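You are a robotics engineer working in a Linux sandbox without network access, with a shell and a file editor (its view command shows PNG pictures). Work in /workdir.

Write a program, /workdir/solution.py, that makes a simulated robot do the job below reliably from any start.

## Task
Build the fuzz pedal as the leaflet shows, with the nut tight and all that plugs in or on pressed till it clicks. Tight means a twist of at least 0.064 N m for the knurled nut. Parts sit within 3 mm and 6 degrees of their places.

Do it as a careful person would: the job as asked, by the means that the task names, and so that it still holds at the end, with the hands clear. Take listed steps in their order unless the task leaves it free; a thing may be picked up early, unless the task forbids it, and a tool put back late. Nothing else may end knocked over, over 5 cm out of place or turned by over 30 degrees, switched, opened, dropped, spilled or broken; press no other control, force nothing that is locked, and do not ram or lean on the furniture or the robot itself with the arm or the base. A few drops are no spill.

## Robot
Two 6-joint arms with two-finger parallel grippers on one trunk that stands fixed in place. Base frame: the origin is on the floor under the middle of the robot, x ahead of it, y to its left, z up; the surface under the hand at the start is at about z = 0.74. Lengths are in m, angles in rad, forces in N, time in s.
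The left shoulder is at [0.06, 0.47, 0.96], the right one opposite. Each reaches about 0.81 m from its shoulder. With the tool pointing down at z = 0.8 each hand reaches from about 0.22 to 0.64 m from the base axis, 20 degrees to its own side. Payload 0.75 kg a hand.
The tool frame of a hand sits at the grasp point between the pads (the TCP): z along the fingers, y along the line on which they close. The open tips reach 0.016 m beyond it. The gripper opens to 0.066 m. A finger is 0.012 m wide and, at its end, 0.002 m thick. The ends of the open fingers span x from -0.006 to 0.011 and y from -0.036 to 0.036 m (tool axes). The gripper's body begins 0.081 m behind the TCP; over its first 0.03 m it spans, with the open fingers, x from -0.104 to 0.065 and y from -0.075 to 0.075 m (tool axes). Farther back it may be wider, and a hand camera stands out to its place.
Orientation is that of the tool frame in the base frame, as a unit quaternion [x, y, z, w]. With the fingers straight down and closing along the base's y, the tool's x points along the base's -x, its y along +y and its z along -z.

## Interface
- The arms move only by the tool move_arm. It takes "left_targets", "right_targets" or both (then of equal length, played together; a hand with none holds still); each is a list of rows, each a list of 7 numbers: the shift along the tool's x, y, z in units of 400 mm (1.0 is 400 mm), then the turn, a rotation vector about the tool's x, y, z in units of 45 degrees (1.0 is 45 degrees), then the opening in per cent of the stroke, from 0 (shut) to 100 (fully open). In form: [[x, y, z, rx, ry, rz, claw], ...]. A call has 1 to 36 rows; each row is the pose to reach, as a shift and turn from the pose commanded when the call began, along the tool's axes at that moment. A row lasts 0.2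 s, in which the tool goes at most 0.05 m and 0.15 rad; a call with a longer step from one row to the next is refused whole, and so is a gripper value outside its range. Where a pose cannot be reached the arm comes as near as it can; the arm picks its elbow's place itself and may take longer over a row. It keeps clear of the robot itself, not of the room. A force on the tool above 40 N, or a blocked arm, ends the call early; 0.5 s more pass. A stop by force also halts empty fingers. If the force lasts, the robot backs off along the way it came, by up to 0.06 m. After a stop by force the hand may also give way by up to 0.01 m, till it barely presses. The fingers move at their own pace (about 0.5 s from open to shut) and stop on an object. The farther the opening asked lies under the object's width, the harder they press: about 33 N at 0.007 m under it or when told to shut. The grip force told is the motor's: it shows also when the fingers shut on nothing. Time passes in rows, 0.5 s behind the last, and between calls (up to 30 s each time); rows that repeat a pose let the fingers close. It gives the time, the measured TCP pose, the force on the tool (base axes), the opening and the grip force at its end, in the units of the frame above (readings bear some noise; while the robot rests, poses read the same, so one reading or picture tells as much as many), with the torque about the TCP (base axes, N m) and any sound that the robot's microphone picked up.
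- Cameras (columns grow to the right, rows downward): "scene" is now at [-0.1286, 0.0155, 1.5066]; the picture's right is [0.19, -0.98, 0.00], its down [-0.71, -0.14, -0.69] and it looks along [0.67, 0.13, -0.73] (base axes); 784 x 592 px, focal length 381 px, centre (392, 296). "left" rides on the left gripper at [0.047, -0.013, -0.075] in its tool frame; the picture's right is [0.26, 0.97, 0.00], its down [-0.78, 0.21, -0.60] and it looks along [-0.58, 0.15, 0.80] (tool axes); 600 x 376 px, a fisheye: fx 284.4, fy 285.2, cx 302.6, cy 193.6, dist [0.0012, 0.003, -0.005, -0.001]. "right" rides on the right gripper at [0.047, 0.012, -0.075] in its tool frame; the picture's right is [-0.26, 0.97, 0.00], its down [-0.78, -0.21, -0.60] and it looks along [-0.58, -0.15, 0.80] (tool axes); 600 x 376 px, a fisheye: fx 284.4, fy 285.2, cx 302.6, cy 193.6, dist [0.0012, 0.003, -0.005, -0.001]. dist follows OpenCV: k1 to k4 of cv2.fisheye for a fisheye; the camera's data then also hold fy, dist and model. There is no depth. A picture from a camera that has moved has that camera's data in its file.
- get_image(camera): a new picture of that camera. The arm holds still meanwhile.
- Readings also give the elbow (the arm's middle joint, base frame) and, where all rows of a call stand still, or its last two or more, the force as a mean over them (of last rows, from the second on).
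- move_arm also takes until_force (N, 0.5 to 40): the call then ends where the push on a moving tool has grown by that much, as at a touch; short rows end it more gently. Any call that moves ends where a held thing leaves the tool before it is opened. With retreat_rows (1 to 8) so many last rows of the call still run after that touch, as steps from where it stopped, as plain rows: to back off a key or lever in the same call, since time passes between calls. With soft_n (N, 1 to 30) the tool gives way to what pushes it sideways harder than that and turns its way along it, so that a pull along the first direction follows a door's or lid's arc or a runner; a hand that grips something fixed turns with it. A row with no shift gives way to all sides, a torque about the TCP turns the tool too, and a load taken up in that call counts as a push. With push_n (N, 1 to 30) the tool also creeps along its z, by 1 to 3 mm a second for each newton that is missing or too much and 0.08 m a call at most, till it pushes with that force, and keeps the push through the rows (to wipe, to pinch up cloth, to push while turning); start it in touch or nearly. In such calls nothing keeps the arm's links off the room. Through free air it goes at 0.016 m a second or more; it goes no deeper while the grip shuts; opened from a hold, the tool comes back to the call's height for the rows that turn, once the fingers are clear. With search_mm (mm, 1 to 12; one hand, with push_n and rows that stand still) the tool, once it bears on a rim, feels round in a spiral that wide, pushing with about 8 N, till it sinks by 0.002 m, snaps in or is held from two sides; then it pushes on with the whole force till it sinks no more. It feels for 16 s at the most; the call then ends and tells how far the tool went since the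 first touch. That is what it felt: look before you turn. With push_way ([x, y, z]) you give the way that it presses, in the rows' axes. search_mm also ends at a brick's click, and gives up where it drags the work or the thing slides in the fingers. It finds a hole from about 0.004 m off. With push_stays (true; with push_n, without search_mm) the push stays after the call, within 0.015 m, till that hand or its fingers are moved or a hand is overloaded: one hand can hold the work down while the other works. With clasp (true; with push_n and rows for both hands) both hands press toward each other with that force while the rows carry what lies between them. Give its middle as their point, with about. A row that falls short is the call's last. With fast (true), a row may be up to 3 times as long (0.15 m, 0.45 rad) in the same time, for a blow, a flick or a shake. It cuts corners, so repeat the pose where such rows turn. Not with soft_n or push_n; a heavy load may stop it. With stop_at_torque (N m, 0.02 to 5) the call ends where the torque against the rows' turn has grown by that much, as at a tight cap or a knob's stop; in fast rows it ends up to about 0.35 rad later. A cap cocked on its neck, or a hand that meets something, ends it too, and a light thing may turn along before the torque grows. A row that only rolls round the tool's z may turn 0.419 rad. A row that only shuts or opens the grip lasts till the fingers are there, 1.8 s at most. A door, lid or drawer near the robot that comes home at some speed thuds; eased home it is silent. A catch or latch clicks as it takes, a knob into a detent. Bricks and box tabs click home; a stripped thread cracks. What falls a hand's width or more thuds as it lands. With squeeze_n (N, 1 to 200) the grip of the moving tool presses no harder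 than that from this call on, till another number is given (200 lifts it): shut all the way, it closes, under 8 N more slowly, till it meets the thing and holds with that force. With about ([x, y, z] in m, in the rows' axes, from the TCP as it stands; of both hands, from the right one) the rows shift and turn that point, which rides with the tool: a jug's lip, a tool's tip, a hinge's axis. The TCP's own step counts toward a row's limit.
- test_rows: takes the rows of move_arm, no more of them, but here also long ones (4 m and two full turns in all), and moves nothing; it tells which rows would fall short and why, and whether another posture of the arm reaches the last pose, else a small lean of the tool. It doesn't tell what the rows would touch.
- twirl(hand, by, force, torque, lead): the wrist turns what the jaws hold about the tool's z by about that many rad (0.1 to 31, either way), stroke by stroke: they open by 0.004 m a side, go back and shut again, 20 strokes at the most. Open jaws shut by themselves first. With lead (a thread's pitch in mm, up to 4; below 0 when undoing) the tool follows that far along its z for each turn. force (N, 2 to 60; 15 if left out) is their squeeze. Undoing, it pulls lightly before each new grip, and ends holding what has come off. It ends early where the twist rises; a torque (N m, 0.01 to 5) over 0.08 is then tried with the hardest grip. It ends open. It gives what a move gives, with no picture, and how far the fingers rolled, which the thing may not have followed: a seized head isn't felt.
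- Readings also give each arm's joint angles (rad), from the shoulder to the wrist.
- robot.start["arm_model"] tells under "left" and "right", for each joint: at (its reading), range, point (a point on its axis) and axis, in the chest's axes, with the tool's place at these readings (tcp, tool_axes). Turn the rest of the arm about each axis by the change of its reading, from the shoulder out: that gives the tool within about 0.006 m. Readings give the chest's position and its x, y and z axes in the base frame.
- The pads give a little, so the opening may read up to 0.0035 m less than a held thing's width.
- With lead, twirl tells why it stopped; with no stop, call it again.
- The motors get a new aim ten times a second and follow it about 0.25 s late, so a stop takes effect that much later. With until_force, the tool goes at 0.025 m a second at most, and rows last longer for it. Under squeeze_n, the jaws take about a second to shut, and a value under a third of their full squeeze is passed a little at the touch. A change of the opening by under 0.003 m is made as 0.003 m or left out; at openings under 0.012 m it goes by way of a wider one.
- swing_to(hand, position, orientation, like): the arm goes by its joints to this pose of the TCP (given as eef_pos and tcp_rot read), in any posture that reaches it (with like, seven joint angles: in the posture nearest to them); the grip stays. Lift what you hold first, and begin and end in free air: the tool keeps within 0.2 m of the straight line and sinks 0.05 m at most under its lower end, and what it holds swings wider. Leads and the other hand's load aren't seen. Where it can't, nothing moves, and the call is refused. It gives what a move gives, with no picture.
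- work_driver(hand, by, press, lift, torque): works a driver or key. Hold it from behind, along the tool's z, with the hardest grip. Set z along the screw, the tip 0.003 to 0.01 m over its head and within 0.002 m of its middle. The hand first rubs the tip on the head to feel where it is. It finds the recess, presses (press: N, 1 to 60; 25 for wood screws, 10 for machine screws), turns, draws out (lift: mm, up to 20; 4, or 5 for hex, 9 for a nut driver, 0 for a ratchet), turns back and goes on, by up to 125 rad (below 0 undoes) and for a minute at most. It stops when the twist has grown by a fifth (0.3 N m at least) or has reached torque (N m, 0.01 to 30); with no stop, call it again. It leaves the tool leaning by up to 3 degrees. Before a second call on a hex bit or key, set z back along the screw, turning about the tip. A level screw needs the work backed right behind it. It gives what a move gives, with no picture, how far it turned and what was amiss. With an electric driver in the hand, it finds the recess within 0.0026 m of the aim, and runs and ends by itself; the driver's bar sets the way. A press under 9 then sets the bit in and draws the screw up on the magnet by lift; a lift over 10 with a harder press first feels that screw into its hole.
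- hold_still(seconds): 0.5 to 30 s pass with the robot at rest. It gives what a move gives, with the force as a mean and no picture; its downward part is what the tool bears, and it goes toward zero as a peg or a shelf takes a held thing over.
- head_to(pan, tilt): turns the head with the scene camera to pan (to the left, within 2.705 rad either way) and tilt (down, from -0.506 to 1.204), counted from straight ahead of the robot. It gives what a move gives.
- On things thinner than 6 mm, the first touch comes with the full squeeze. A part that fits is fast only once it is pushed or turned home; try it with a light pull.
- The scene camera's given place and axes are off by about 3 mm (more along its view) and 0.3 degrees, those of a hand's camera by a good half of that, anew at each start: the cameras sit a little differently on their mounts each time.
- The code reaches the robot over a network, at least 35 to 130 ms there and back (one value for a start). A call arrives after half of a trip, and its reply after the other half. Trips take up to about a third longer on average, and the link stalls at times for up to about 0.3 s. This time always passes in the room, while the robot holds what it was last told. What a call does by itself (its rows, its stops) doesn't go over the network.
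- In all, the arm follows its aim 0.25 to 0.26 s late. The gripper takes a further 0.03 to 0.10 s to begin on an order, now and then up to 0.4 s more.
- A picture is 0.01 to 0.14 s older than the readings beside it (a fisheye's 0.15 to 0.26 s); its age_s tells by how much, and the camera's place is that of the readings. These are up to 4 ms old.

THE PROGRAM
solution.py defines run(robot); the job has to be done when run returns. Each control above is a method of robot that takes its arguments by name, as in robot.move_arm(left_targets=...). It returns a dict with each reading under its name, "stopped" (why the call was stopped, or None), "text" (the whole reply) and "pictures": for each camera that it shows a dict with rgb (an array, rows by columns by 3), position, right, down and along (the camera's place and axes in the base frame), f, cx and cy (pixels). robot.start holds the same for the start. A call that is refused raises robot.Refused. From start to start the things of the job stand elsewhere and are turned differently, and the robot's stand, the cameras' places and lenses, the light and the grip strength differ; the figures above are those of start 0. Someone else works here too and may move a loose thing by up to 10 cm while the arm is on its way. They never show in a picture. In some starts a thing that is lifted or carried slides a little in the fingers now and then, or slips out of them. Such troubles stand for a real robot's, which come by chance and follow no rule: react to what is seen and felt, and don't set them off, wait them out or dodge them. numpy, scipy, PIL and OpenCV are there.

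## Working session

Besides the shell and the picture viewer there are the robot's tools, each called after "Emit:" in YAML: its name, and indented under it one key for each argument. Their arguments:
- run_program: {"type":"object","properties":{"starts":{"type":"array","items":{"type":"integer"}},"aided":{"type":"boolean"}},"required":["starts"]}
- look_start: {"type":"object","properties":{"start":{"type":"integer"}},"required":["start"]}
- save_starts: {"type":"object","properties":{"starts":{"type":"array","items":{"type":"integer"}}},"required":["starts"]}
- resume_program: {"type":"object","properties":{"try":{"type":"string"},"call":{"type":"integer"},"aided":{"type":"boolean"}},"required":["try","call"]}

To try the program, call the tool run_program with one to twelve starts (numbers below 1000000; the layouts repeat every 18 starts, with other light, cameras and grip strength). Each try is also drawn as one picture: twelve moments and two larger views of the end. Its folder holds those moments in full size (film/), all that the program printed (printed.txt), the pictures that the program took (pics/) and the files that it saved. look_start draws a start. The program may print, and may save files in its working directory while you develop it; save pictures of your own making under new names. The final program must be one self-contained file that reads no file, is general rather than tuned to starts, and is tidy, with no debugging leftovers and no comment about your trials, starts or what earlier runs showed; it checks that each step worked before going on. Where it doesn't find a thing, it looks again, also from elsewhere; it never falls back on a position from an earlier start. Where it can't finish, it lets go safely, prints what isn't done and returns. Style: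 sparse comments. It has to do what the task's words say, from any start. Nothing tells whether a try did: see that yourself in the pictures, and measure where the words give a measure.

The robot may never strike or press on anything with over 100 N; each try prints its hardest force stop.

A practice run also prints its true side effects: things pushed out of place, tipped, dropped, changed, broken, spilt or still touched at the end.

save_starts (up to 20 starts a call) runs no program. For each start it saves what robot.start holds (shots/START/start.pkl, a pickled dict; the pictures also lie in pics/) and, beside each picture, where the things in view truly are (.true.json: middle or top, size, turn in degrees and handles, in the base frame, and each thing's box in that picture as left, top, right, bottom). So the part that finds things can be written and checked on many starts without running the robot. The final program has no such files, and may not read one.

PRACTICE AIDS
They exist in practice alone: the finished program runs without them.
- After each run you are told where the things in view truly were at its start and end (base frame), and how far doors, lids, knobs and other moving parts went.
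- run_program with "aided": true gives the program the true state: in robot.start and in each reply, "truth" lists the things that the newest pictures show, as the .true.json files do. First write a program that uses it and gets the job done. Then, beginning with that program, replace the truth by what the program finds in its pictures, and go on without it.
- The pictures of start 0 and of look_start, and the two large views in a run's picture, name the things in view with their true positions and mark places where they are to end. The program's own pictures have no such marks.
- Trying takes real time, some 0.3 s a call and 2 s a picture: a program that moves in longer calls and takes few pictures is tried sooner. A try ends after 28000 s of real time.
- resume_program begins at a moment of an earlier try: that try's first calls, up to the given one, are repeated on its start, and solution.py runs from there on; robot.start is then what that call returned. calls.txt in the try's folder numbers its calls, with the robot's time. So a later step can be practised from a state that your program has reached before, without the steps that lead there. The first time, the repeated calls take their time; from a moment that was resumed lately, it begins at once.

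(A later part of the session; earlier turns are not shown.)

```bash
cd /workdir; cat src/f_arm.py src/g_find.py
```

```text
# ---------------------------------------------------------------- arms

UPPER_ARM, UPPER_ARM_BEND, FOREARM, HAND_LENGTH = hypot(0.05955, 0.3), atan2(0.05955, 0.3), 0.3, 0.1997
WRIST_TO_TOOL = np.array([[0, 0, 1.0], [0, 1, 0], [-1, 0, 0]])
JOINT_LOW = np.array([-3.0, -1.7, 0.42, -2.2, 0.2, -2.95])
JOINT_HIGH = np.array([3.0, 1.17, 2.9, 2.2, 2.1, 2.95])
DOWN = np.diag([-1.0, 1, -1])
STROKE = 0.066
STIFFNESS = np.array([43, 265, 227, 26, 90, 10])


class Trouble(Exception):
    """Something did not go as planned."""


class Slid(Trouble):
    """The load no longer sits as it was gripped."""


class Stuck(Exception):
    """The job cannot go on."""


class Linkage:
    """An arm's kinematics, and what is known of the errors in its readings."""

    def __init__(self, hand, mount):
        self.hand, self.side = hand, 1 if hand == "right" else -1
        self.shoulder = np.array([0.06, -0.47 * self.side, 0.96])
        self.mount, self.offsets, self.balance = mount, np.zeros(6), np.ones(3)

    def shift(self, step):
        self.offsets = self.offsets + step

    def forward(self, q):
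        R = rot_z(self.side * q[0]) @ rot_y(q[1])
        p = self.shoulder + R @ [0.05955, 0, 0.3]
        R = R @ rot_y(q[2] - pi / 2)
        p = p + R[:, 0] * FOREARM
        R = R @ rot_x(self.side * q[3]) @ rot_y(q[4]) @ rot_x(self.side * q[5])
        return pose(p + R[:, 0] * HAND_LENGTH, R @ WRIST_TO_TOOL)

    def joints(self, T):
        """The joint angles for a tool pose, or for each of a list of them."""
        T = np.asarray(T)
        x, y, z = (T[..., :3, 3] - T[..., :3, 2] * HAND_LENGTH - self.shoulder).T
        span = np.clip(np.sqrt(x * x + y * y + z * z), 0.05, UPPER_ARM + FOREARM - 1e-6)
        lift = np.arctan2(np.hypot(x, y), z) - np.arccos((UPPER_ARM ** 2 + span ** 2 - FOREARM ** 2) / (2 * UPPER_ARM * span))
        bend = np.arccos((span ** 2 - UPPER_ARM ** 2 - FOREARM ** 2) / (2 * UPPER_ARM * FOREARM))
        turn = np.arctan2(y, x)
        forearm = Rotation.from_euler("ZY", np.array([turn, lift + bend - pi / 2]).T)
        W = (forearm.inv().as_matrix() @ T[..., :3, :3] @ WRIST_TO_TOOL.T).T
        return np.array([self.side * turn, lift - UPPER_ARM_BEND, bend + UPPER_ARM_BEND,
                         self.side * np.arctan2(W[0, 1], -W[0, 2]), np.arctan2(np.hypot(W[0, 1], W[0, 2]), W[0, 0]),
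                         self.side * np.arctan2(W[1, 0], W[2, 0])]).T

    def leeway(self, T):
        """How far the joints are from their limits at a pose; below zero it is out of reach."""
        q = self.joints(T) - self.offsets
        return np.minimum(q - JOINT_LOW, JOINT_HIGH - q).min(-1)

    def jacobian(self, q, rider=np.eye(4)):
        T = self.forward(q) @ rider
        return np.array([offset(self.forward(q + d * 1e-6) @ rider, T) * 1e6 for d in np.eye(6)]).T

    def route(self, start, end):
        """Tool poses on the way between two, by the joints; what the hand holds is kept level if they allow it."""
        poses = [self.forward(q) for q in np.linspace(self.joints(start), self.joints(end), 40)]
        ups = [P[:3, :3] @ up for P, up in zip(poses, np.linspace(start[2, :3], end[2, :3], 40))]
        level = [pose(P[:3, 3], uprighting(up) @ P[:3, :3]) for P, up in zip(poses, ups)]
        smooth = np.abs(np.diff(self.joints(level), axis=0)).max() < 0.2
        return level if smooth and self.leeway(level).min() >= min(self.leeway([start, end]).min() - 0.01, 0) else poses

    def camera(self, read):
        return self.forward(read + self.offsets) @ self.mount

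    def view(self, picture, read, gap):
        view = View(picture, self.balance)
        view.arm, view.read, view.gap = self, read, gap
        self.refresh(view)
        return view

    def refresh(self, view):
        view.T, view.balance = self.camera(view.read), np.float32(self.balance)
        view.riders = [finger.at(inv(self.mount) @ finger.T) for finger in fingers(view.gap)]


def hull_points():
    def rings(low, high, shares, across):
        u, v = np.meshgrid(np.linspace(0, 1, across[0]), np.linspace(0, 1, across[1]))
        mix = np.stack([(1 - u) * (1 - v), u * (1 - v), u * v, (1 - u) * v], -1).reshape(-1, 4)
        return np.vstack([mix @ (low + (high - low) * share) for share in shares])

    blade = rings(*np.split(FINGERS[1].prisms[0].points, 2), np.linspace(0, 1, 14) ** 1.5, (5, 2))
    carrier = rings(*np.split(box(3, 17, -50, -81, 52, 22, "finger").points, 2), (0, 1), (5, 2))
    face = grid(np.linspace(-104, 65, 12), np.linspace(-75, 75, 11), [-81]) * MM
    face = face[np.abs(face[:, 1]) < np.interp(face[:, 0], [-0.104, -0.042, 0.037, 0.065], [0.036, 0.076, 0.076, 0.046])]
    rim = face[ConvexHull(face[:, :2]).vertices]
    wrist = [rot_z(a * DEG) @ [0.055, 0, z] for a in range(0, 360, 45) for z in (-0.14, -0.17, -0.2)]
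    return np.vstack([blade, carrier]), face, np.vstack([rim, rim - [0, 0, 0.03], wrist, [[-0.11, 0, -0.13]]])


FINGER_HULL, PALM_HULL, WRIST_HULL = hull_points()


def hull(gap):
    """Points on the outside of a hand, in its tool frame."""
    return np.vstack([(FINGER_HULL + [0, gap / 2, 0]) * [1, s, 1] for s in (-1, 1)] + [PALM_HULL, WRIST_HULL])


class Arm(Linkage):
    """Drives one arm, leaning against each joint's friction and learning how far it droops."""

    def __init__(self, robot, hand, readings, sounds):
        self.robot, self.hand, self.readings, self.sounds = robot, hand, readings, sounds
        super().__init__(hand, inv(self.reported) @ View(readings["pictures"][hand]).T)
        self.aim, self.aim_known = self.read, False
        self.droop, self.lean = np.zeros(6), np.zeros(6)
        self.opening, self.load = STROKE, None

    def reading(self, name):
        return np.array(self.readings[f"{self.hand}_{name}"], float)

    @property
    def reported(self):
        return pose(self.reading("eef_pos"), Rotation.from_quat(self.reading("tcp_rot")).as_matrix())

    @property
    def read(self):
        return self.joints(self.reported)

    @property
    def tool(self):
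        return self.forward(self.read + self.offsets)

    @property
    def gap(self):
        return float(self.reading("finger_gap"))

    def call(self, name, **arguments):
        try:
            reply = getattr(self.robot, name)(**arguments)
        except self.robot.Refused as refusal:
            raise Trouble(f"{name} was refused ({refusal})") from refusal
        self.readings.update(reply)
        self.sounds += re.findall(r"\w+", " ".join(re.findall(r"heard:(.*)", reply["text"])))
        return reply

    def send(self, aims, **options):
        """Plays joint aims as rows."""
        rows, aims = [], np.clip(aims, JOINT_LOW - 0.1, JOINT_HIGH + 0.045)
        for before, after in zip([self.aim, *aims], aims):
            poses = [self.forward(q) for q in np.linspace(before, after, 5)]
            step = 4 * np.linalg.norm([offset(a, b).reshape(2, 3) for a, b in zip(poses[1:], poses)], axis=2).max(0)
            count = int(max(step / [0.046, 0.14])) + 1
            rows += list(np.linspace(before, after, count + 1)[1:])
        for part in np.array_split(np.array(rows), (len(rows) + 35) // 36):
            start = inv(self.forward(self.aim))
            steps = [offset(start @ self.forward(aim), np.eye(4)) / np.repeat([0.4, pi / 4], 3) for aim in part]
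            targets = [[*step.tolist(), 100 * self.opening / STROKE] for step in steps]
            reply = self.call("move_arm", **{f"{self.hand}_targets": targets}, **options)
            self.aim = part[-1]
            if reply["stopped"] or "out of reach" in reply["text"]:
                self.aim, self.aim_known = self.read, False
                raise Trouble(reply["stopped"] or "a pose was out of reach")

    def aim_for(self, q, step):
        self.lean = np.clip(self.lean + step / 0.001, -1, 1)
        return q - self.offsets + self.droop + self.lean * np.array([5.3, 8.5 + 8.5 * abs(q[1]), 7.5, 3, 2, 4.5]) * 1e-3

    def paced(self, path, stride):
        """Rows along a path of joint angles that start and end gently."""
        poses = [self.forward(q) for q in path]
        steps = np.array([offset(a, b) for a, b in zip(poses[1:], poses)])
        costs = np.maximum(np.linalg.norm(steps[:, :3], axis=1) / stride, np.linalg.norm(steps[:, 3:], axis=1) / 0.12)
        costs = np.r_[0, np.cumsum(costs + 1e-9)]
        count = int(costs[-1] + 1.7)
        marks = np.minimum((np.arange(count) + 0.5) / max(count - 1, 0.5), 1) * costs[-1]
        return list(np.array([np.interp(marks, costs, joint) for joint in np.transpose(path)]).T)

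    def straight(self, start, end):
        return self.joints([nudge(start, offset(end, start) * share) for share in np.linspace(0, 1, 9)])

    def follow(self, rows, learn=0.8):
        aims = [self.aim_for(q, q - before) for before, q in zip([self.read + self.offsets] + rows, rows)]
        self.send(aims + aims[-1:])
        miss = (rows[-1] - self.offsets - self.read) * (np.abs(self.lean) > 0.9)
        self.droop = np.clip(self.droop + learn * miss * [1, 1, 1, 0.75, 0.6, 0.75], -0.05, 0.05)

    def line(self, T, stride=0.025, learn=0.8):
        self.follow(self.paced(self.straight(self.tool, T), stride), learn)

    def descend(self, T, heights):
        """Comes down over T in small steps, each of which trims the last one's miss; gives the miss sideways."""
        for height in heights:
            self.line(raised(T, height), 0.004, 0.4)
        return np.linalg.norm(self.miss(T)[:2])

    def anchor(self):
        """Makes the robot's command equal to the aim again."""
        T = self.forward(self.aim)
        with suppress(Trouble):
            self.call("swing_to", hand=self.hand, position=T[:3, 3].tolist(),
                      orientation=Rotation.from_matrix(T[:3, :3]).as_quat().tolist(), like=self.reading("joint angles").tolist())
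            self.aim_known = True

    def feel(self):
        """Feels round in a small spiral for the hole that the load has missed."""
        self.call("move_arm", **{f"{self.hand}_targets": [[0] * 7] * 3}, push_n=6, search_mm=2.5,
                  push_way=(-self.tool[2, :3]).tolist())
        self.aim, self.aim_known, self.lean = self.read + self.droop, False, np.zeros(6)
        self.anchor()

    def miss(self, T):
        """From the fingertips to where they would be at T."""
        return apply(T, FINGERTIP) - apply(self.tool, FINGERTIP)

    def press(self, force):
        """Aims the joints so that the fingertips push straight down from where they are."""
        q = self.read + self.offsets
        give = -force * self.jacobian(q, pose(FINGERTIP))[2] / STIFFNESS
        self.lean = np.zeros(6)
        aim = self.aim_for(q, give * [0, 1, 1, 0, 0, 0]) + give
        self.send([*np.linspace(self.aim, aim, 5)[1:], aim])

    def relax(self):
        """Stops pushing, where the hand is."""
        self.lean = np.zeros(6)
        self.send([self.read + self.droop] * 2)

    def grip(self, opening):
        self.opening = min(opening, STROKE)
        self.send([self.aim] * 2)

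    def roll(self, angle, pivot):
        """Turns clockwise about a point of the tool, by the wrist alone; gives the twist that this takes."""
        start, aims = self.read + self.offsets, []
        centre = apply(self.forward(start), pivot)
        for share in np.linspace(0, 1, int(abs(angle) / 0.13) + 2)[1:]:
            q = start + np.eye(6)[5] * self.side * angle * share
            q[3:5] += np.linalg.solve(self.jacobian(q, pose(pivot))[:2, 3:5], (centre - apply(self.forward(q), pivot))[:2])
            aims.append(self.aim + q - start)
        self.send(aims + aims[-1:])
        return -self.reading("moment") @ self.tool[:3, 2]

    def look(self):
        return self.view(self.call("get_image", camera=self.hand)["pictures"][self.hand], self.read, self.gap)



# ---------------------------------------------------------------- finding the parts

WORK_AREA = np.array([[0.14, -0.58], [0.78, 0.5]])
FAR = 0.42


def blobs(view, key):
    """Patches of a colour: pixel, place over the table, area in mm2, and whether all of it shows."""
    mask = np.uint8((agreement(view.look, COLOURS.index(key)) > 0) & view.clear)
    mask = cv2.morphologyEx(mask, cv2.MORPH_CLOSE, np.ones((3, 3), np.uint8))
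    _, labels, stats, centres = cv2.connectedComponentsWithStats(mask)
    cut = set(np.unique(labels[cv2.dilate(np.uint8(~view.clear), np.ones((3, 3), np.uint8)) > 0]))
    places = view.on_level(centres, TABLE + 8 * MM)
    ranges = np.linalg.norm(places - view.T[:3, 3], axis=1)
    areas = stats[:, cv2.CC_STAT_AREA] * (ranges / MM / view.focal[0]) ** 2
    wanted = (stats[:, cv2.CC_STAT_AREA] >= 10) & (ranges < FAR) & (places[:, :2] > WORK_AREA[0]).all(1) & (places[:, :2] < WORK_AREA[1]).all(1)
    return [(centres[i], places[i], areas[i], i not in cut) for i in np.nonzero(wanted)[0] if i]


def clusters(points, radius):
    """Index lists of the points that lie together, the fullest first."""
    points, groups = np.array(points).reshape(-1, 3), []
    near = np.linalg.norm(points[:, None] - points, axis=2) < radius
    while near.any():
        groups.append(np.nonzero(near[near.sum(1).argmax()])[0])
        near[groups[-1]] = near[:, groups[-1]] = False
    return groups


def resting(model, R, place):
    """The pose of a model that lies on the table, turned by R, with its main piece over place."""
    return pose([*(place[:2] - (R @ model.centres[0])[:2]), TABLE - (model.points @ R[2]).min()], R)


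class Patch:
    """What a view shows on a level grid round a place, to be compared with a model laid there."""

    def __init__(self, view, model, key, place, reach, scene):
        self.eye, self.key, self.shifts = view.T[:3, 3], COLOURS.index(key), 0
        self.cell = min(model.radius / 14, 2.5 * MM)
        self.margin = int(reach / self.cell)
        half = int(1.15 * (model.radius + min(model.radius, 0.015)) / self.cell) + self.margin
        steps = np.arange(-half, half + 1) * self.cell
        points = place + np.stack(np.meshgrid(steps, steps, [0]), -1)[:, :, 0]
        uv = np.float32(view.project(points))
        rays = unit(points - self.eye)
        others = [body for body in scene + view.others if np.linalg.norm(body.centre - place) < body.model.radius + 2 * half * self.cell]
        self.seen = np.float32((cv2.remap(np.uint8(view.clear), uv, None, cv2.INTER_NEAREST) > 0) &
                               (cast(others, self.eye, rays.reshape(-1, 3))[1] < 0).reshape(uv.shape[:2]))
        inner = slice(self.margin, len(steps) - self.margin)
        self.rays, look = rays[inner, inner], cv2.remap(view.look, uv, None, cv2.INTER_LINEAR)
        slack = np.ones((3, 3) if model.radius > 0.04 else (1, 1), np.uint8)
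        self.agree = {c: cv2.dilate(np.float32(agreement(look, c)), slack) * self.seen for c in {*model.colours, self.key, BARE}}

    def compare(self, body):
        """For each shift of the body: its likeness, and the share of it in sight."""
        depth, prism = body.model.cast(apply(inv(body.T), self.eye), self.rays.reshape(-1, 3) @ body.T[:3, :3])
< truncated lines 310-385 >
...lambda angle: paleness(angle)[:, np.abs(across) < 0.7].sum())
    weights = paleness(angle)
    return angle - np.clip(np.polyfit(along, weights @ across / weights.sum(1), 1)[0], -0.2, 0.2)


def recognise(views, judges, name, part, place, reach, scene):
    """The best pose of a part within reach of a place, as (score, body); its colours are scored in the judges' views."""
    model, guesses = part.model, []
    for R in part.rests:
        middle = apply(resting(model, R, place), model.centres[0])
        patches = [Patch(view, model, part.key, middle, reach, scene) for view in views]
        cell, margin, odd = patches[0].cell, patches[0].margin, 0.08 * (R is not part.rests[0])
        turns = part.turns if abs(R[2, 2]) > 0.9 else 1
        count = int(2.6 * model.radius / cell / turns) if turns else 1
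        for yaw in np.arange(count) * 2 * pi / (count * (turns or 1)):
            body = Body(name, model, resting(model, rot_z(yaw) @ R, place))
            alike, shown = np.sum([patch.compare(body) for patch in patches], 0)
            score = alike / (shown + 0.3 * len(views))
            row, column = np.unravel_index(score.argmax(), score.shape)
            body.shift(np.array([column - margin, row - margin, 0, 0, 0, 0]) * cell)
            guesses.append((score.max() - odd, odd, body))
    guesses.sort(key=lambda guess: -guess[0])
    pixels = np.clip(1.5 * cell * views[0].focal[0] / np.linalg.norm(place - views[0].T[:3, 3]), 3, 8)
    results = []
    for score, odd, body in guesses:
        if score < max(guesses[0][0] - 0.12, 0) or len(results) == 4:
            break
        if all(np.abs(body.points - other.points).max() > 0.45 * model.radius for _, other in results):
            support = fit_lying(views, body, scene, (pixels, 0.6 * pixels, 1.8))
            results.append(((support + likeness(judges, body, part.key, scene)) / 2 - odd, body))
    return max(results, key=lambda result: result[0], default=(0.0, None))


def find_parts(views, parts, scene):
    """Looks for these parts (name: Part) wherever the views show their colours; gives name: (score, body)."""
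    found, scene = {}, list(scene)
    for key in ("orange", "board", "brass", "teal", "purple", "green", "red", "blue", "yellow", "gold", "white", "black"):
        names = [name for name, part in parts.items() if part.key == key]
        if not names:
            continue
        area, large = parts[names[0]].area, parts[names[0]].model.radius > 0.04
        seeds = [(view, place) for view in views for uv, place, size, _ in blobs(view, key)
                 if min(0.2 * area, 300) < size < 2.5 * area and view.colours_at(scene, uv[None])[1][0] < 0]
        results, sure = [], []
        for group in clusters([place for _, place in seeds], 0.06 if large else 0.012)[:4 + 2 * len(names)]:
            place, showing = np.mean([seeds[i][1] for i in group], 0), [seeds[i][0] for i in group]
            chosen = best_views(views, place, scene, 2 if large else 3, showing)
            judges = best_views(views, place, scene, 7, views) if large else chosen
            here = [recognise(chosen, judges, name, part, place, 0.06 if large else 0.01, scene)
                    for name in names for part in dict.fromkeys([parts[name], ON_STAND.get(name)]) if part and chosen]
            results += [result for result in here if result[1]]
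            sure += [body.name for score, body in here if score > 0.6 and score == max(s for s, _ in here)]
            if all(sure.count(name) > (name.startswith("transistor") and len(names) > 1) for name in names):
                break
        for score, body in sorted(results, key=lambda result: -result[0]):
            taken = any(other.distance(body.centre[None])[0] < 4 * MM for other in scene if other.name != f"{body.name} stand")
            if score > 0.28 and body.name not in found and not taken:
                found[body.name] = score, body
                scene.append(body)
    return found


class Surplus:
    """For each colour, by how much it goes better with the pixels of a view than the known bodies do."""

    def __init__(self, view, scene):
        look, clear = view.look[::2, ::2], view.clear[::2, ::2]
        depth, _, _, expected = view.colours_at(scene, grid(np.arange(0, view.size[0], 2), np.arange(0, view.size[1], 2)))
        agree = np.array([agreement(look, colour) for colour in range(len(COLOURS))])
        about = [cv2.dilate(np.uint8(expected == colour).reshape(clear.shape), np.ones((3, 3))) for colour in range(len(COLOURS))]
        self.view, self.depth, self.clear = view, np.where(clear, depth.reshape(clear.shape), 0), clear
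        self.agree, self.gain = agree, (agree - np.where(about, agree, -1).max(0)) * clear

    def at(self, points):
        """The rows and columns of points, and their ranges (infinite where hidden)."""
        column, row = np.moveaxis(np.clip(self.view.project(points) / 2 + 0.5, 0, self.view.size / 2 - 1).astype(int), -1, 0)
        ranges = np.linalg.norm(points - self.view.T[:3, 3], axis=-1)
        return row, column, np.where((ranges < self.depth[row, column] + 2 * MM) & (points[..., 2] > TABLE - 2 * MM), ranges, np.inf)

    def tally(self, model, centres, turns):
        """For each pose of a model: the gain over the part of the picture that it covers, and the mean agreement there."""
        ways, points, colours = model.aspects
        k = (np.einsum("pij,pi->pj", turns, self.view.T[:3, 3] - centres) @ ways.T).argmax(1)
        row, column, ranges = self.at((points[k] - model.centre) @ turns.transpose(0, 2, 1) + centres[:, None])
        size, where = (colours[k] >= 0) / ranges ** 2, (colours[k], row, column)
        return (self.gain[where] * size).sum(1), (self.agree[where] * size).sum(1) / (size.sum(1) + 100)


def find_stray(views, name, part, place, scene, guess):
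    """The best pose of a part near a place, at any height and tilt, as (score, body); a guess is tried as well."""
    model, key, rng = part.model, COLOURS.index(part.key), np.random.default_rng(0)
    clues, steps = [Surplus(view, scene) for view in views], np.arange(-0.07, 0.071, 0.004)
    space = grid(place[0] + steps, place[1] + steps, TABLE + np.arange(0.004, 0.066, 0.004))
    votes = 0
    for clue in clues:
        row, column, _ = clue.at(space)
        votes += np.sqrt(cv2.GaussianBlur(np.float32(ramp(clue.gain[key], 0.3, 1)), (0, 0), 250 * model.radius))[row, column]
    odds = (votes + 1e-3) ** 8
    centres = space[rng.choice(len(space), 2500, p=odds / odds.sum())]
    turns = Rotation.random(len(centres), rng).as_matrix()
    turns[:1200] = [rot_z(rng.uniform(0, 2 * pi)) @ part.rests[k % len(part.rests)] for k in range(1200)]

    def merit(centres, turns):
        return sum(clue.tally(model, centres, turns)[0] for clue in clues)

    merits = merit(centres, turns)
    for count, spread in zip((500, 250, 120, 60, 60, 40, 40, 40, 40, 40), np.geomspace(0.25, 0.04, 10)):
        best = np.argsort(-merits)[:count]
        centres, turns, merits = centres[best], turns[best], merits[best]
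        for _ in range(max(2, 400 // count)):
            tried = (centres + rng.normal(0, 0.6 * spread * model.radius, (count, 3)),
                     Rotation.from_rotvec(rng.normal(0, spread, (count, 3))).as_matrix() @ turns)
            gains = merit(*tried)
            better = gains > merits
            centres[better], turns[better], merits[better] = tried[0][better], tried[1][better], gains[better]
    results, guesses = [], []
    for i in np.argsort(-merits):
        body = Body(name, model, pose(centres[i] - turns[i] @ model.centre, turns[i]))
        if len(guesses) < 6 and merits[i] > max(0.7 * merits.max(), 0) and not any(same_pose(body, other) for other in guesses):
            guesses.append(body)
    for body in guesses + ([Body(name, model, guess.T)] if guess else []):
        support = fit_lying(views, body, scene, (6, 4, 2.5, 1.5), 4, 10)
        body.perched = any(other.gap_to(body.points).min() < 2 * MM for other in scene)
        if not body.perched:
            axis = np.abs(body.T[2, :3]).argmax()
            flat = uprighting(body.T[:3, axis] * body.T[2, axis]) @ body.T[:3, :3]
            body.T = resting(model, flat, apply(body.T, model.centres[0]))
            support = fit_lying(views, body, scene, (4, 2.5, 1.5))
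        alike = np.mean([clue.tally(model, body.centre[None], body.T[None, :3, :3])[1] for clue in clues])
        results.append(((support + min(alike, support)) / 2 - 0.07, body))
        print("      stray", round(support, 2), round(alike, 2), body.centre * 1e3, body.T[2, :3])  #D
    return max(results, key=lambda result: result[0], default=(0.0, None))


def rolled(body, degrees):
    """The pose of a body after a turn about the x axis through the middle of its main piece."""
    return body.T @ pose(body.model.centres[0], rot_x(degrees * DEG)) @ pose(-body.model.centres[0])


def same_pose(a, b):
    return a.distance(b.points).max() < min(0.15 * a.model.radius, 3 * MM) and angle_between(a.T[:3, 2], b.T[:3, 2]) < 0.3


def find_lost(views, name, part, place, scene):
    """The best pose of a part as (score, body): on the table wherever the last views show it, or anyhow near a place."""
    score, body = find_parts(views[-6:], {name: part}, [other for other in scene if other.name != f"{name} stand"]).get(name, (0, None))
    near = best_views(views, place, [], 3, views)
    if score < 0.62 and len(near) > 1:
        rival, stray = find_stray(near, name, part, place, scene, body)
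        if rival > score:
            score, body = rival, body if body and same_pose(body, stray) else stray
    if body:
        body.T = max((rolled(body, turn) for turn in ALIKE.get(name.split()[-1], [0])), key=lambda T: T[2, 2])
        orient(near, body, scene, UNDERSIDES)
    return score, body


class Spot(Outline):
    """A point seen at a pixel, in the guise of an outline."""

    def __init__(self, view, body, uv):
        self.view, self.body, self.points, self.uv, self.normal = view, body, np.zeros((2, 3)), np.array([uv, uv]), np.eye(2)
        self.miss, self.trust, self.quality = np.zeros(2), np.full(2, 0.3), np.ones(2)


class Calibration(Fit):
    """A fit in which each view is tied to its arm, whose joints read wrong by unknown offsets."""

    def __init__(self, views, scene=()):
        super().__init__(scene)
        self.views, self.arms = views, list(dict.fromkeys(view.arm for view in views))
        self.nodes = views + self.arms

    def normal_equations(self, scale):
        H, g = super().normal_equations(scale)
        root = 1 / np.repeat([0.6 * MM, 0.003], 3)
        for view in self.views:
            k = np.r_[self.columns(view), self.columns(view.arm)]
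            J = np.c_[np.eye(6), -view.arm.jacobian(view.read + view.arm.offsets, view.arm.mount)] * root[:, None]
            H[np.ix_(k, k)] += J.T @ J
            g[k] -= J.T @ (root * offset(view.T, view.arm.camera(view.read)))
        for arm in self.arms:
            k = self.columns(arm)
            H[k, k] += np.eye(6) / 0.03 ** 2
            g[k] -= arm.offsets / 0.03 ** 2
        return H, g


def calibrate_roughly(views):
    """Finds the joint offsets that make the views agree on where the coloured patches are."""
    keys = {"red": 340, "yellow": 340, "blue": 340, "purple": 380, "green": 380, "gold": 150, "teal": 900}
    seen = {key: [(view, uv) for view in views for uv, _, area, whole in blobs(view, key) if whole and 0.5 < area / size < 1.6]
            for key, size in keys.items()}
    for radius, scale in ((0.045, 12), (0.025, 6), (0.012, 3), (0.008, 2)):
        fit = Calibration(views)
        for sightings in seen.values():
            places = [view.on_level(uv, TABLE + 8 * MM) for view, uv in sightings]
            for group in clusters(places, radius):
                if len(group) > 1:
                    mark = Body("mark", None, pose(np.mean([places[i] for i in group], 0)))
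                    fit.free(mark, [50, 50, 1.5], 1)
                    fit.outlines += [Spot(sightings[i][0], mark, sightings[i][1]) for i in group]
        for factor in (2, 1.4, 1, 1):
            fit.step(factor * scale)


def calibrate_finely(views, bodies):
    fit = Calibration(views, bodies)
    for body in bodies:
        fit.free(body, [50, 50, 0.3], [0.3, 0.3, 10])
        fit.see([view for view in views if np.linalg.norm(body.centre - view.T[:3, 3]) < 0.34], [body])
    return fit.solve((3, 2, 1.5))


def find_kit(views):
    """Finds the parts, calibrates the arms on the plainest, then looks anew for the rest."""
    calibrate_roughly(views)
    kit = KIT | ON_STAND
    plain = {name: part for name, part in kit.items() if part.key not in ("white", "black", "gold")}
    found = {name: result for name, result in find_parts(views, plain, []).items() if result[0] > 0.5}
    calibrate_finely(views, [body for _, body in found.values()])
    rest = {name: part for name, part in kit.items() if name not in found}
    found |= find_parts(views, rest, [body for _, body in found.values()])
    calibrate_finely(views, [body for score, body in found.values() if score > 0.4])
    return found


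def balance_colours(views):
    """Sets each camera's gains so that the table comes out mid grey."""
    table = np.stack(np.meshgrid(np.linspace(0.3, 0.6, 15), np.linspace(-0.2, 0.2, 15), [TABLE]), -1).reshape(-1, 3)
    pixels = []
    for view in views:
        uv = view.project(table)
        u, v = uv[view.inside(uv)].astype(int).T
        pixels.append(view.raw[v, u][view.clear[v, u]] + 1.0)
    pixels = np.vstack(pixels)
    level = pixels.mean(1, keepdims=True)
    return PALETTE["table"][0] / (np.median(level) * np.median(pixels / level, 0))


def fit_mount(views):
    """The camera's pose on the hand, from where it sees the fingers in all these views."""
    eye, pair = copy.copy(views[0]), fingers(views[0].gap)
    eye.T, eye.riders = eye.arm.mount, []
    eye.raw = np.sort([view.raw for view in views], axis=0)[len(views) // 2:-2].mean(0)
    fit = Fit().free(eye, 2.5, 0.2)
    steps = np.arange(-8, 8.1, 0.8) * MM
    shifts = np.stack(np.meshgrid(steps, steps, steps), -1).reshape(-1, 3)
    contrast = 0
    for finger in pair:
        outline = Outline(eye, finger, pair, spacing=6)
        uv = eye.project(apply(finger.T, outline.points) - shifts[:, None])
        contrast += (eye.sample(uv + 3 * outline.normal) - eye.sample(uv - 3 * outline.normal)).mean((1, 2))
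    eye.shift(np.r_[shifts[contrast.argmax()], 0, 0, 0])
    for reach in (4, 3, 2, 1.5):
        fit.outlines = [Outline(eye, finger, pair, spacing=1.5) for finger in pair]
        for outline in fit.outlines:
            outline.inner[:] = BLACK
            outline.trust *= np.where(outline.points[:, 2] > -0.015, 1, 0.1)
            outline.match(reach)
        for scale in (1.0, 0.7):
            fit.step(scale * reach)
    return eye.T
```

```bash
cd /workdir; sed -n 1,330p src/j_job.py
```

```text
# ---------------------------------------------------------------- the job

SURVEY = np.array([[0.68, -0.24, 2.46, -0.05, 1.03, -0.6], [0.18, 0.27, 1.83, -0.13, 1.07, -1.58],
                   [0.39, 0.67, 1.13, -0.19, 1.12, -2.69], [0.76, 0.27, 1.83, -0.13, 1.05, -1.79],
                   [0.97, 0.37, 1.74, 0.02, 0.98, -0.61], [0.9, 0.56, 1.41, -0.3, 1.11, -0.14],
                   [0.74, 0.71, 1.24, -0.06, 0.97, -0.02], [0.77, 0.7, 1.22, 0.3, 1.29, 0.74],
                   [0.59, 0.92, 0.73, -0.02, 1.43, 0.07], [0.31, 0.47, 1.51, 0.04, 1.28, 0.03],
                   [0.56, 0.39, 1.63, 0.13, 1.09, 1.56], [0.65, 0.17, 1.98, 0.02, 0.88, 2.73],
                   [0.17, 0.55, 1.34, 0.03, 0.96, 2.77]])
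PARKED = np.array([-0.15, 0.0, 2.0, 0.0, 1.14, 0.0])
HOVER, NUT_STROKE = 0.04, 1.5 * pi
DITHER = np.c_[[0, 0, 1, -1, 0, 0, 1, -1, 1, -1], [0, 0, 0, 0, 1, -1, 1, -1, -1, 1], np.zeros((10, 4))] * MM


class Job:
    def __init__(self, robot):
        readings, self.sounds = dict(robot.start), []
        self.arms = [Arm(robot, hand, readings, self.sounds) for hand in HANDS]
        self.bench, self.active, self.move, self.troubled = Bench(), None, None, False
        self.planner = Planner(self.bench, self.arms)
        self.fitted, self.sure, self.excused = [], False, 0
        self.dropped, self.misfits, self.rolls = set(), 0, 0
        self.turned, self.twists, self.tight = 0.0, [], False

    @property
    def pedal(self):
        return self.bench.bodies["base"]

    @property
    def unlatched(self):
        """How many fitted parts are not clicked in, going by the snaps and pops heard."""
        clicked = self.sounds.count("snap") - self.sounds.count("pop") + self.excused
        return sum(KIT[name].clicks for name in self.fitted) - clicked

    def use(self, arm):
        """Only one hand at a time is over the table."""
        if self.active not in (None, arm):
            self.bench.travel(self.active, self.active.forward(PARKED))
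        self.active = arm

    def survey(self):
        for arm in self.arms:
            self.bench.travel(arm, arm.forward(PARKED))
        views = []
        for arm in self.arms:
            self.use(arm)
            own = []
            for q in SURVEY:
                self.bench.travel(arm, arm.forward(q))
                own.append(arm.look())
            arm.balance = balance_colours(own)
            arm.refresh(own[0])
            arm.mount = fit_mount(own)
            views += [arm.view(view.picture, view.read, view.gap) for view in own]
        found = find_kit(views)
        print({n: round(float(s), 2) for n, (s, b) in found.items()})  #D
        for name in KIT:
            score, body = found.get(name, (0, None))
            if score > 0.45:
                self.bench.bodies[name] = body
            else:
                self.bench.missing[name] = body.centre if body else np.array([0.42, 0, TABLE])
        for body in self.bench.others():
            self.bench.adopt(body, views)
        self.bench.mark_out()

    def peer(self, place, earlier, height=0.085):
        """A close view of a place, or None if no hand gets there."""
        arm, T = self.planner.viewpoint(place, earlier, self.active, height)
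        if arm:
            self.use(arm)
            arm.opening = STROKE
            self.bench.travel(arm, T)
            return arm.look()

    def seek(self, name, last, places=()):
        """Looks for a part where it was last known to be, then at further places; if it is found, gives the views."""
        part, scene, views, leads = self.planner.parts[name], self.bench.others(name), [], []
        queue = [last] * 3 + list(places)
        while queue:
            place = queue.pop(0) * [1, 1, 0] + TABLE * UP
            view = self.peer(place, views, max(0.085, 1.4 * part.model.radius))
            if not view:
                continue
            views.append(view)
            score, body = find_lost(views, name, part, place, scene)
            if body: note("search", views[-1], [body], scene, score, np.r_[body.centre - last, 0, 0, 0]); dump(f"seek{len(NOTES) - 1}", (views, name, place, scene)); print("     up", body.T[2, :3], body.perched)  #D
            if score > 0.28 and hypot(*(body.centre - place)[:2]) > 0.04:
                if all(np.linalg.norm(body.centre - lead) > 0.03 for lead in leads):
                    leads.append(body.centre)
                    queue[:0] = [body.centre] * 2
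            elif len(views) > 1 and score > max(0.6 - 0.05 * len(views), 0.42 - 0.015 * len(views), 0.3):
                self.bench.adopt(body, views)
                return views

    def search(self, name):
        """Finds a missing part, and any of its neighbours that it has pushed."""
        last, places = self.bench.missing[name], grid(np.arange(0.24, 0.62, 0.09), np.arange(-0.36, 0.37, 0.09), [TABLE])
        views = self.seek(name, last, sorted(places[self.bench.outside(places) < 0.06], key=lambda place: np.linalg.norm(place - last)))
        if not views:
            raise Stuck(f"the {name} cannot be found")
        for other in self.bench.others(name):
            scene = self.bench.others(other.name)
            near = other.name in KIT and other.gap_to(np.vstack([last, self.bench.bodies[name].points])).min() < 0.02
            showing = best_views(views, other.centre, scene, 2, views) if near else []
            if showing: print("   neighbour", other.name, round(fit_lying(showing, other.at(other.T), scene, (3, 1.5)), 2))  #D
            if showing and fit_lying(showing, other.at(other.T), scene, (3, 1.5)) < 0.35:
                self.seek(other.name, other.centre)

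    def holding(self, arm):
        return abs(arm.gap - self.move.width) < 3 * MM

    def back_off(self):
        """After trouble: the hand clear of everything, and empty."""
        arm = self.active
        if arm.load and self.holding(arm):
            arm.line(raised(arm.tool, 0.02), learn=0)
            self.move.goal = self.move.body.T
            self.put_down(self.move)
            self.bench.lose(self.move.body)
        elif arm.load:
            self.bench.lose(arm.load.at(arm.tool @ arm.load.T))
            self.dropped.add(arm.load.name)
            arm.load = None
        else:
            arm.line(raised(arm.tool, 0.03), learn=0)

    def locate(self, body, view):
        """Corrects the pose of a body on the table from a close view."""
        part, scene = self.planner.parts[body.name], self.bench.others(body.name)
        trial, centre = body.at(body.T), body.centre
        shift = best_shift([Outline(view, trial, scene)], 14)
        trial.shift(np.r_[view.on_level(view.project(centre) + shift, centre[2]) - centre, 0, 0, 0])
        support = fit_lying([view], trial, scene, (4, 2.5, 1.5))
        score = max(support, (support + likeness([view], trial, part.key, scene)) / 2)
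        if body.name.endswith("knob") and body.T[2, 2] > 0.9:
            trial.T = trial.T @ pose(R=rot_z(pointer_angle(view, trial)))
        if body.name.endswith("jack"):
            turned = trial.at(trial.T)
            trial = turned if orient([view], turned, scene) > 0.01 else trial
        if not part.turns and abs(body.T[2, 2]) > 0.9:
            trial.T = pose(trial.T[:3, 3], body.T[:3, :3])
        note("locate", view, [trial], scene, score, offset(trial.T, body.T))  #D
        if score < 0.3:
            self.bench.lose(body)
            raise Trouble(f"the {body.name} is not where it was")
        body.T = trial.T

    def inspect(self, arm, view):
        """Corrects the pose of the load in the hand; tells whether it still sits as it was gripped."""
        load, key = arm.load, self.planner.parts[arm.load.name].key
        tool, scene = view.T @ inv(arm.mount), self.bench.others(load.name)

        def trial(start, shift, turn, reaches=(6, 4, 2.5, 1.5)):
            body = load.at(tool @ start)
            fit = Fit(scene).free(body, shift, turn, axes=tool[:3, :3]).see([view], [body]).solve(reaches)
            return max(fit.support() - 0.1, (fit.support() + likeness([view], body, key, scene)) / 2), inv(tool) @ body.T

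        def strayed(T):
            before, now = (view.project(apply(tool @ P, load.model.points)) for P in (self.move.held, T))
            tipped = angle_between(T[:3, 2], self.move.held[:3, 2]) / DEG
            return max(np.linalg.norm(now - before, axis=1).mean(), 0.6 * tipped) > 6 + 2 * self.move.alarms

        score, T = trial(self.move.held, [0.8, 0.2, 1.5 if load.model.radius > 0.04 else 0.12], [0.3, 0.4, self.move.play])
        if self.move.regarded:
            unmoved = trial(self.move.held, 0.1, 0.3, (1.5,))
            print("      unmoved", round(unmoved[0], 2), round(score, 2))  #D
            score, T = unmoved if unmoved[0] > score - 0.05 else (score, T)
        if score < 0.33 or strayed(T):
            slides = itertools.product((0, 3, -3, 6, -6), (0, 4), (0, 12, -12))
            starts = [pose(FINGERTIP + [x * MM, 0, z * MM], rot_y(turn * DEG)) @ pose(-FINGERTIP) @ self.move.held for x, z, turn in slides]
            other, slid = max((trial(start, [2, 0.3, 1.5], [1.5, 5, 3]) for start in starts), key=lambda result: result[0])
            print("   slid?", round(score, 2), round(other, 2), offset(slid, self.move.held) * np.repeat([1e3, 1 / DEG], 3))  #D
            plain = other > score + 0.08 + 0.07 * self.move.alarms and (other > 0.4 or score < 0.2)
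            if plain if strayed(slid) else other > score + 0.15 or strayed(T):
                score, T = other, slid
        firm = not strayed(T)
        note(f"inspect {firm}", view, [load.at(tool @ T)], scene, score, offset(T, self.move.held))  #D
        if load.name.endswith("knob") and (tool @ T)[2, 2] > 0.9:
            T = T @ pose(R=rot_z(pointer_angle(view, load.at(tool @ T))))
            print("      pointer", round(offset(T, self.move.held)[5] / DEG, 1))  #D
        load.T = T
        return firm

    def straddle(self, arm, T, body):
        """Brings the open fingers down to T, a second time if they miss it; tells whether nothing was in their way."""
        tips = apply(T, hull(arm.opening))[:, 2].min() - body.points[:, 2].min()
        goal = raised(T, -1.5 * MM * (-0.5 * MM < tips < 1.2 * MM))
        for first in (True, False):
            arm.line(nudge(goal, np.r_[UP - T[:3, 1] * T[2, 1], 0, 0, 0] * 0.018), learn=0.8 * first)
            if body.name in STANDS:
                arm.descend(T, np.array([9, 5, 2]) * MM)
            arm.line(goal, learn=0)
            miss = arm.miss(T)
            print("straddle", miss * 1e3)  #D
            if miss[2] < -4 * MM or miss[2] < 2 * MM and hypot(*miss[:2]) < 2.5 * MM:
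                break
            goal = nudge(goal, np.r_[miss * 0.8 * first, 0, 0, 0])
        if -4 * MM < miss[2] < -1 * MM:
            arm.line(raised(goal, 0.8 * miss[2]), learn=0)
        return arm.miss(T)[2] > -4 * MM

    def regard(self, move):
        """Looks at the load over the bare table; unless it has tipped, how it sits there becomes its seat."""
        arm, loose = move.arm, self.planner.parts[move.body.name].drop
        firm = self.inspect(arm, arm.look())
        if not firm and angle_between(arm.load.T[:3, 2], move.held[:3, 2]) > (15 if loose else 4) * DEG:
            return False
        yaw = heading(move.held[:3, :3].T @ arm.load.T[:3, 0])
        move.held = arm.load.T if loose else pose(arm.load.T[:3, 3], move.held[:3, :3] @ rot_z(yaw * (move.play > 1)))
        move.regarded = True
        return True

    def take(self, move):
        arm, body, self.move = move.arm, move.body, move
        self.use(arm)
        arm.opening = move.width + move.spare
        self.bench.travel(arm, raised(body.T @ move.grasp, HOVER))
        self.locate(body, arm.look())
        T = body.T @ move.grasp
        turned = np.linalg.norm(offset(T, arm.tool)[3:]) > 25 * DEG
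        if turned or arm.leeway(T) < -0.03 or self.bench.clearance(T, arm.opening, body.name, ground=False) < 0.3:
            raise Trouble(f"the {body.name} needs another grasp")
        if self.straddle(arm, T, body):
            arm.grip(0)
        print("take", arm.hand, body.name, "miss", arm.miss(T) * 1e3, "tilt", round(angle_between(T[:3, 2], -UP) / DEG))  #D
        print("gap", arm.gap, move.width, arm.reading("grip_force"), "miss", arm.miss(T) * 1e3)  #D
        if arm.opening or not 0.6 * move.width < arm.gap < move.width + 3 * MM:
            arm.grip(move.width + move.spare)
            self.bench.lose(body)
            raise Trouble(f"the {body.name} is not in the fingers")
        held, move.width = inv(arm.tool) @ body.T, arm.gap + 1 * MM
        held[1, 3] = inv(move.grasp)[1, 3]
        move.held = pose(held[:3, 3], inv(move.grasp)[:3, :3])
        arm.load = body.at(move.held)
        del self.bench.bodies[body.name]
        arm.line(raised(arm.tool, 0.02))
        return self.regard(move)

    def let_go(self, move):
        """Opens as far as there is room, and farther if the fingers still bear on something."""
        arm = move.arm
        body, arm.load = arm.load.at(arm.tool @ arm.load.T), None
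        room = {spare: min(self.bench.clearance(arm.tool, move.width + spare, None, False), 1) for spare in (10 * MM, 7 * MM, LET_GO)}
        arm.relax()
        arm.grip(move.width + max(room, key=lambda spare: room[spare] + 10 * spare))
        for _ in range(3):
            if arm.reading("grip_force") > 3:
                arm.grip(arm.opening + 4 * MM)
        print("let go", arm.gap, arm.reading("grip_force"))  #D
        return body

    def put_down(self, move):
        arm = move.arm
        level = arm.load.at(move.goal).points[:, 2].min()

        def landing():
            T = move.goal @ inv(arm.load.T)
            if arm.leeway(T) < -0.02 or self.bench.clearance(T, move.width, None, ground=False) < 0 or \
                    angle_between(T[:3, 2], (move.goal @ move.grasp)[:3, 2]) > 10 * DEG:
                T = move.goal @ move.grasp
            return raised(T, max(level - apply(T, arm.load.points)[:, 2].min(), TABLE - apply(T, hull(move.width))[:, 2].min()))

        self.bench.travel(arm, raised(landing(), 0.012))
        self.inspect(arm, arm.look())
        T = landing()
        arm.line(raised(T, -1.5 * MM), stride=0.006, learn=0)
        print("put", arm.miss(T) * 1e3, arm.reading("ft_force"), "tilt", round(angle_between(T[:3, 2], -UP) / DEG))  #D
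        body = settled(self.let_go(move))
        body.T = raised(body.T, level - body.points[:, 2].min())
        self.bench.bodies[body.name] = body
        if move.body.perched or move.body.T[2, 2] < 0.9 < min(body.T[2, 2], KIT[body.name].rests[0][2, 2]):
            self.bench.lose(body)
        arm.line(raised(arm.tool, 0.02))

    def sight(self, arm, views):
        """Corrects the pedal's pose from close views."""
        pedal = self.pedal.at(self.pedal.T)
        for view in views if arm.load else ():
            view.others = [arm.load.at(view.T @ inv(arm.mount) @ arm.load.T)]
        flat = pose([*pedal.T[:2, 3], TABLE], rot_z(heading(pedal.T[:, 0])))
        fit = Fit(self.bench.others("base")).see(views, [pedal]).free(pedal, [3, 3, 1], [0.5, 0.5, 2], mean=flat).solve((6, 4, 2.5, 1.5))
        note("sight", views[-1], [pedal], self.bench.others("base"), fit.support(), offset(pedal.T, self.pedal.T))  #D
        if fit.support() < 0.2:
            self.bench.lose(self.pedal)
            raise Trouble("the pedal is not where it was")
        self.pedal.T = pedal.T

    def sight_aside(self, arm, T):
        """Sights the pedal from both sides of a tool pose at which the load hides it."""
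        views = []
        for side in (1, -1):
            aside = nudge(T, np.r_[self.pedal.T[:3, 0] * side * 0.07, 0, 0, 0])
            if arm.leeway(aside) > 0:
                self.bench.travel(arm, aside)
                views.append(arm.look())
        self.sight(arm, views)

    def aim(self, arm, place):
        """The tool pose that brings the load to its place, by a new picture."""
        view = arm.look()
        if not self.inspect(arm, view):
            raise Slid(f"the {arm.load.name} has slid in the fingers")
        if arm.load.name != "cover":
            self.sight(arm, [view])
        print("      load on pedal", offset(inv(self.pedal.T) @ arm.tool @ arm.load.T, place) * np.repeat([1e3, 1 / DEG], 3))  #D
        T = self.pedal.T @ place @ inv(arm.load.T)
        if arm.leeway(T) < -0.03 or np.abs(arm.joints(T) - arm.read).max() > 1.2:
            raise Trouble(f"the {arm.load.name} cannot be brought to its place as it is held")
        return T

    def enter(self, arm, place, entry):
        """Lowers the load into its place from just above; gives the tool's goal, and whether it got past the rim."""
        if arm.load.name == "cover":
            self.sight_aside(arm, raised(self.pedal.T @ place @ inv(arm.load.T), 0.065))
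            self.bench.travel(arm, raised(self.pedal.T @ place @ inv(arm.load.T), 0.065))
        else:
            self.bench.travel(arm, raised(self.pedal.T @ place @ inv(arm.load.T), entry + 0.016))
        for _ in range(3):
            arm.line(raised(self.aim(arm, place), entry + 0.009), 0.005)
            T = self.aim(arm, place)
            if arm.descend(T, entry + np.array([6.5, 4, 2]) * MM) < 1.4 * MM:
                break
            print("AGAIN", -arm.miss(T) * 1e3)  #D
            arm.line(raised(T, entry + 0.014))
        print("ABOVE", -arm.miss(T) * 1e3)  #D
        for height in np.linspace(entry, -1 * MM, int(entry / (4.5 * MM)) + 2)[1:]:
            arm.line(raised(T, height), 0.002, learn=0)
```

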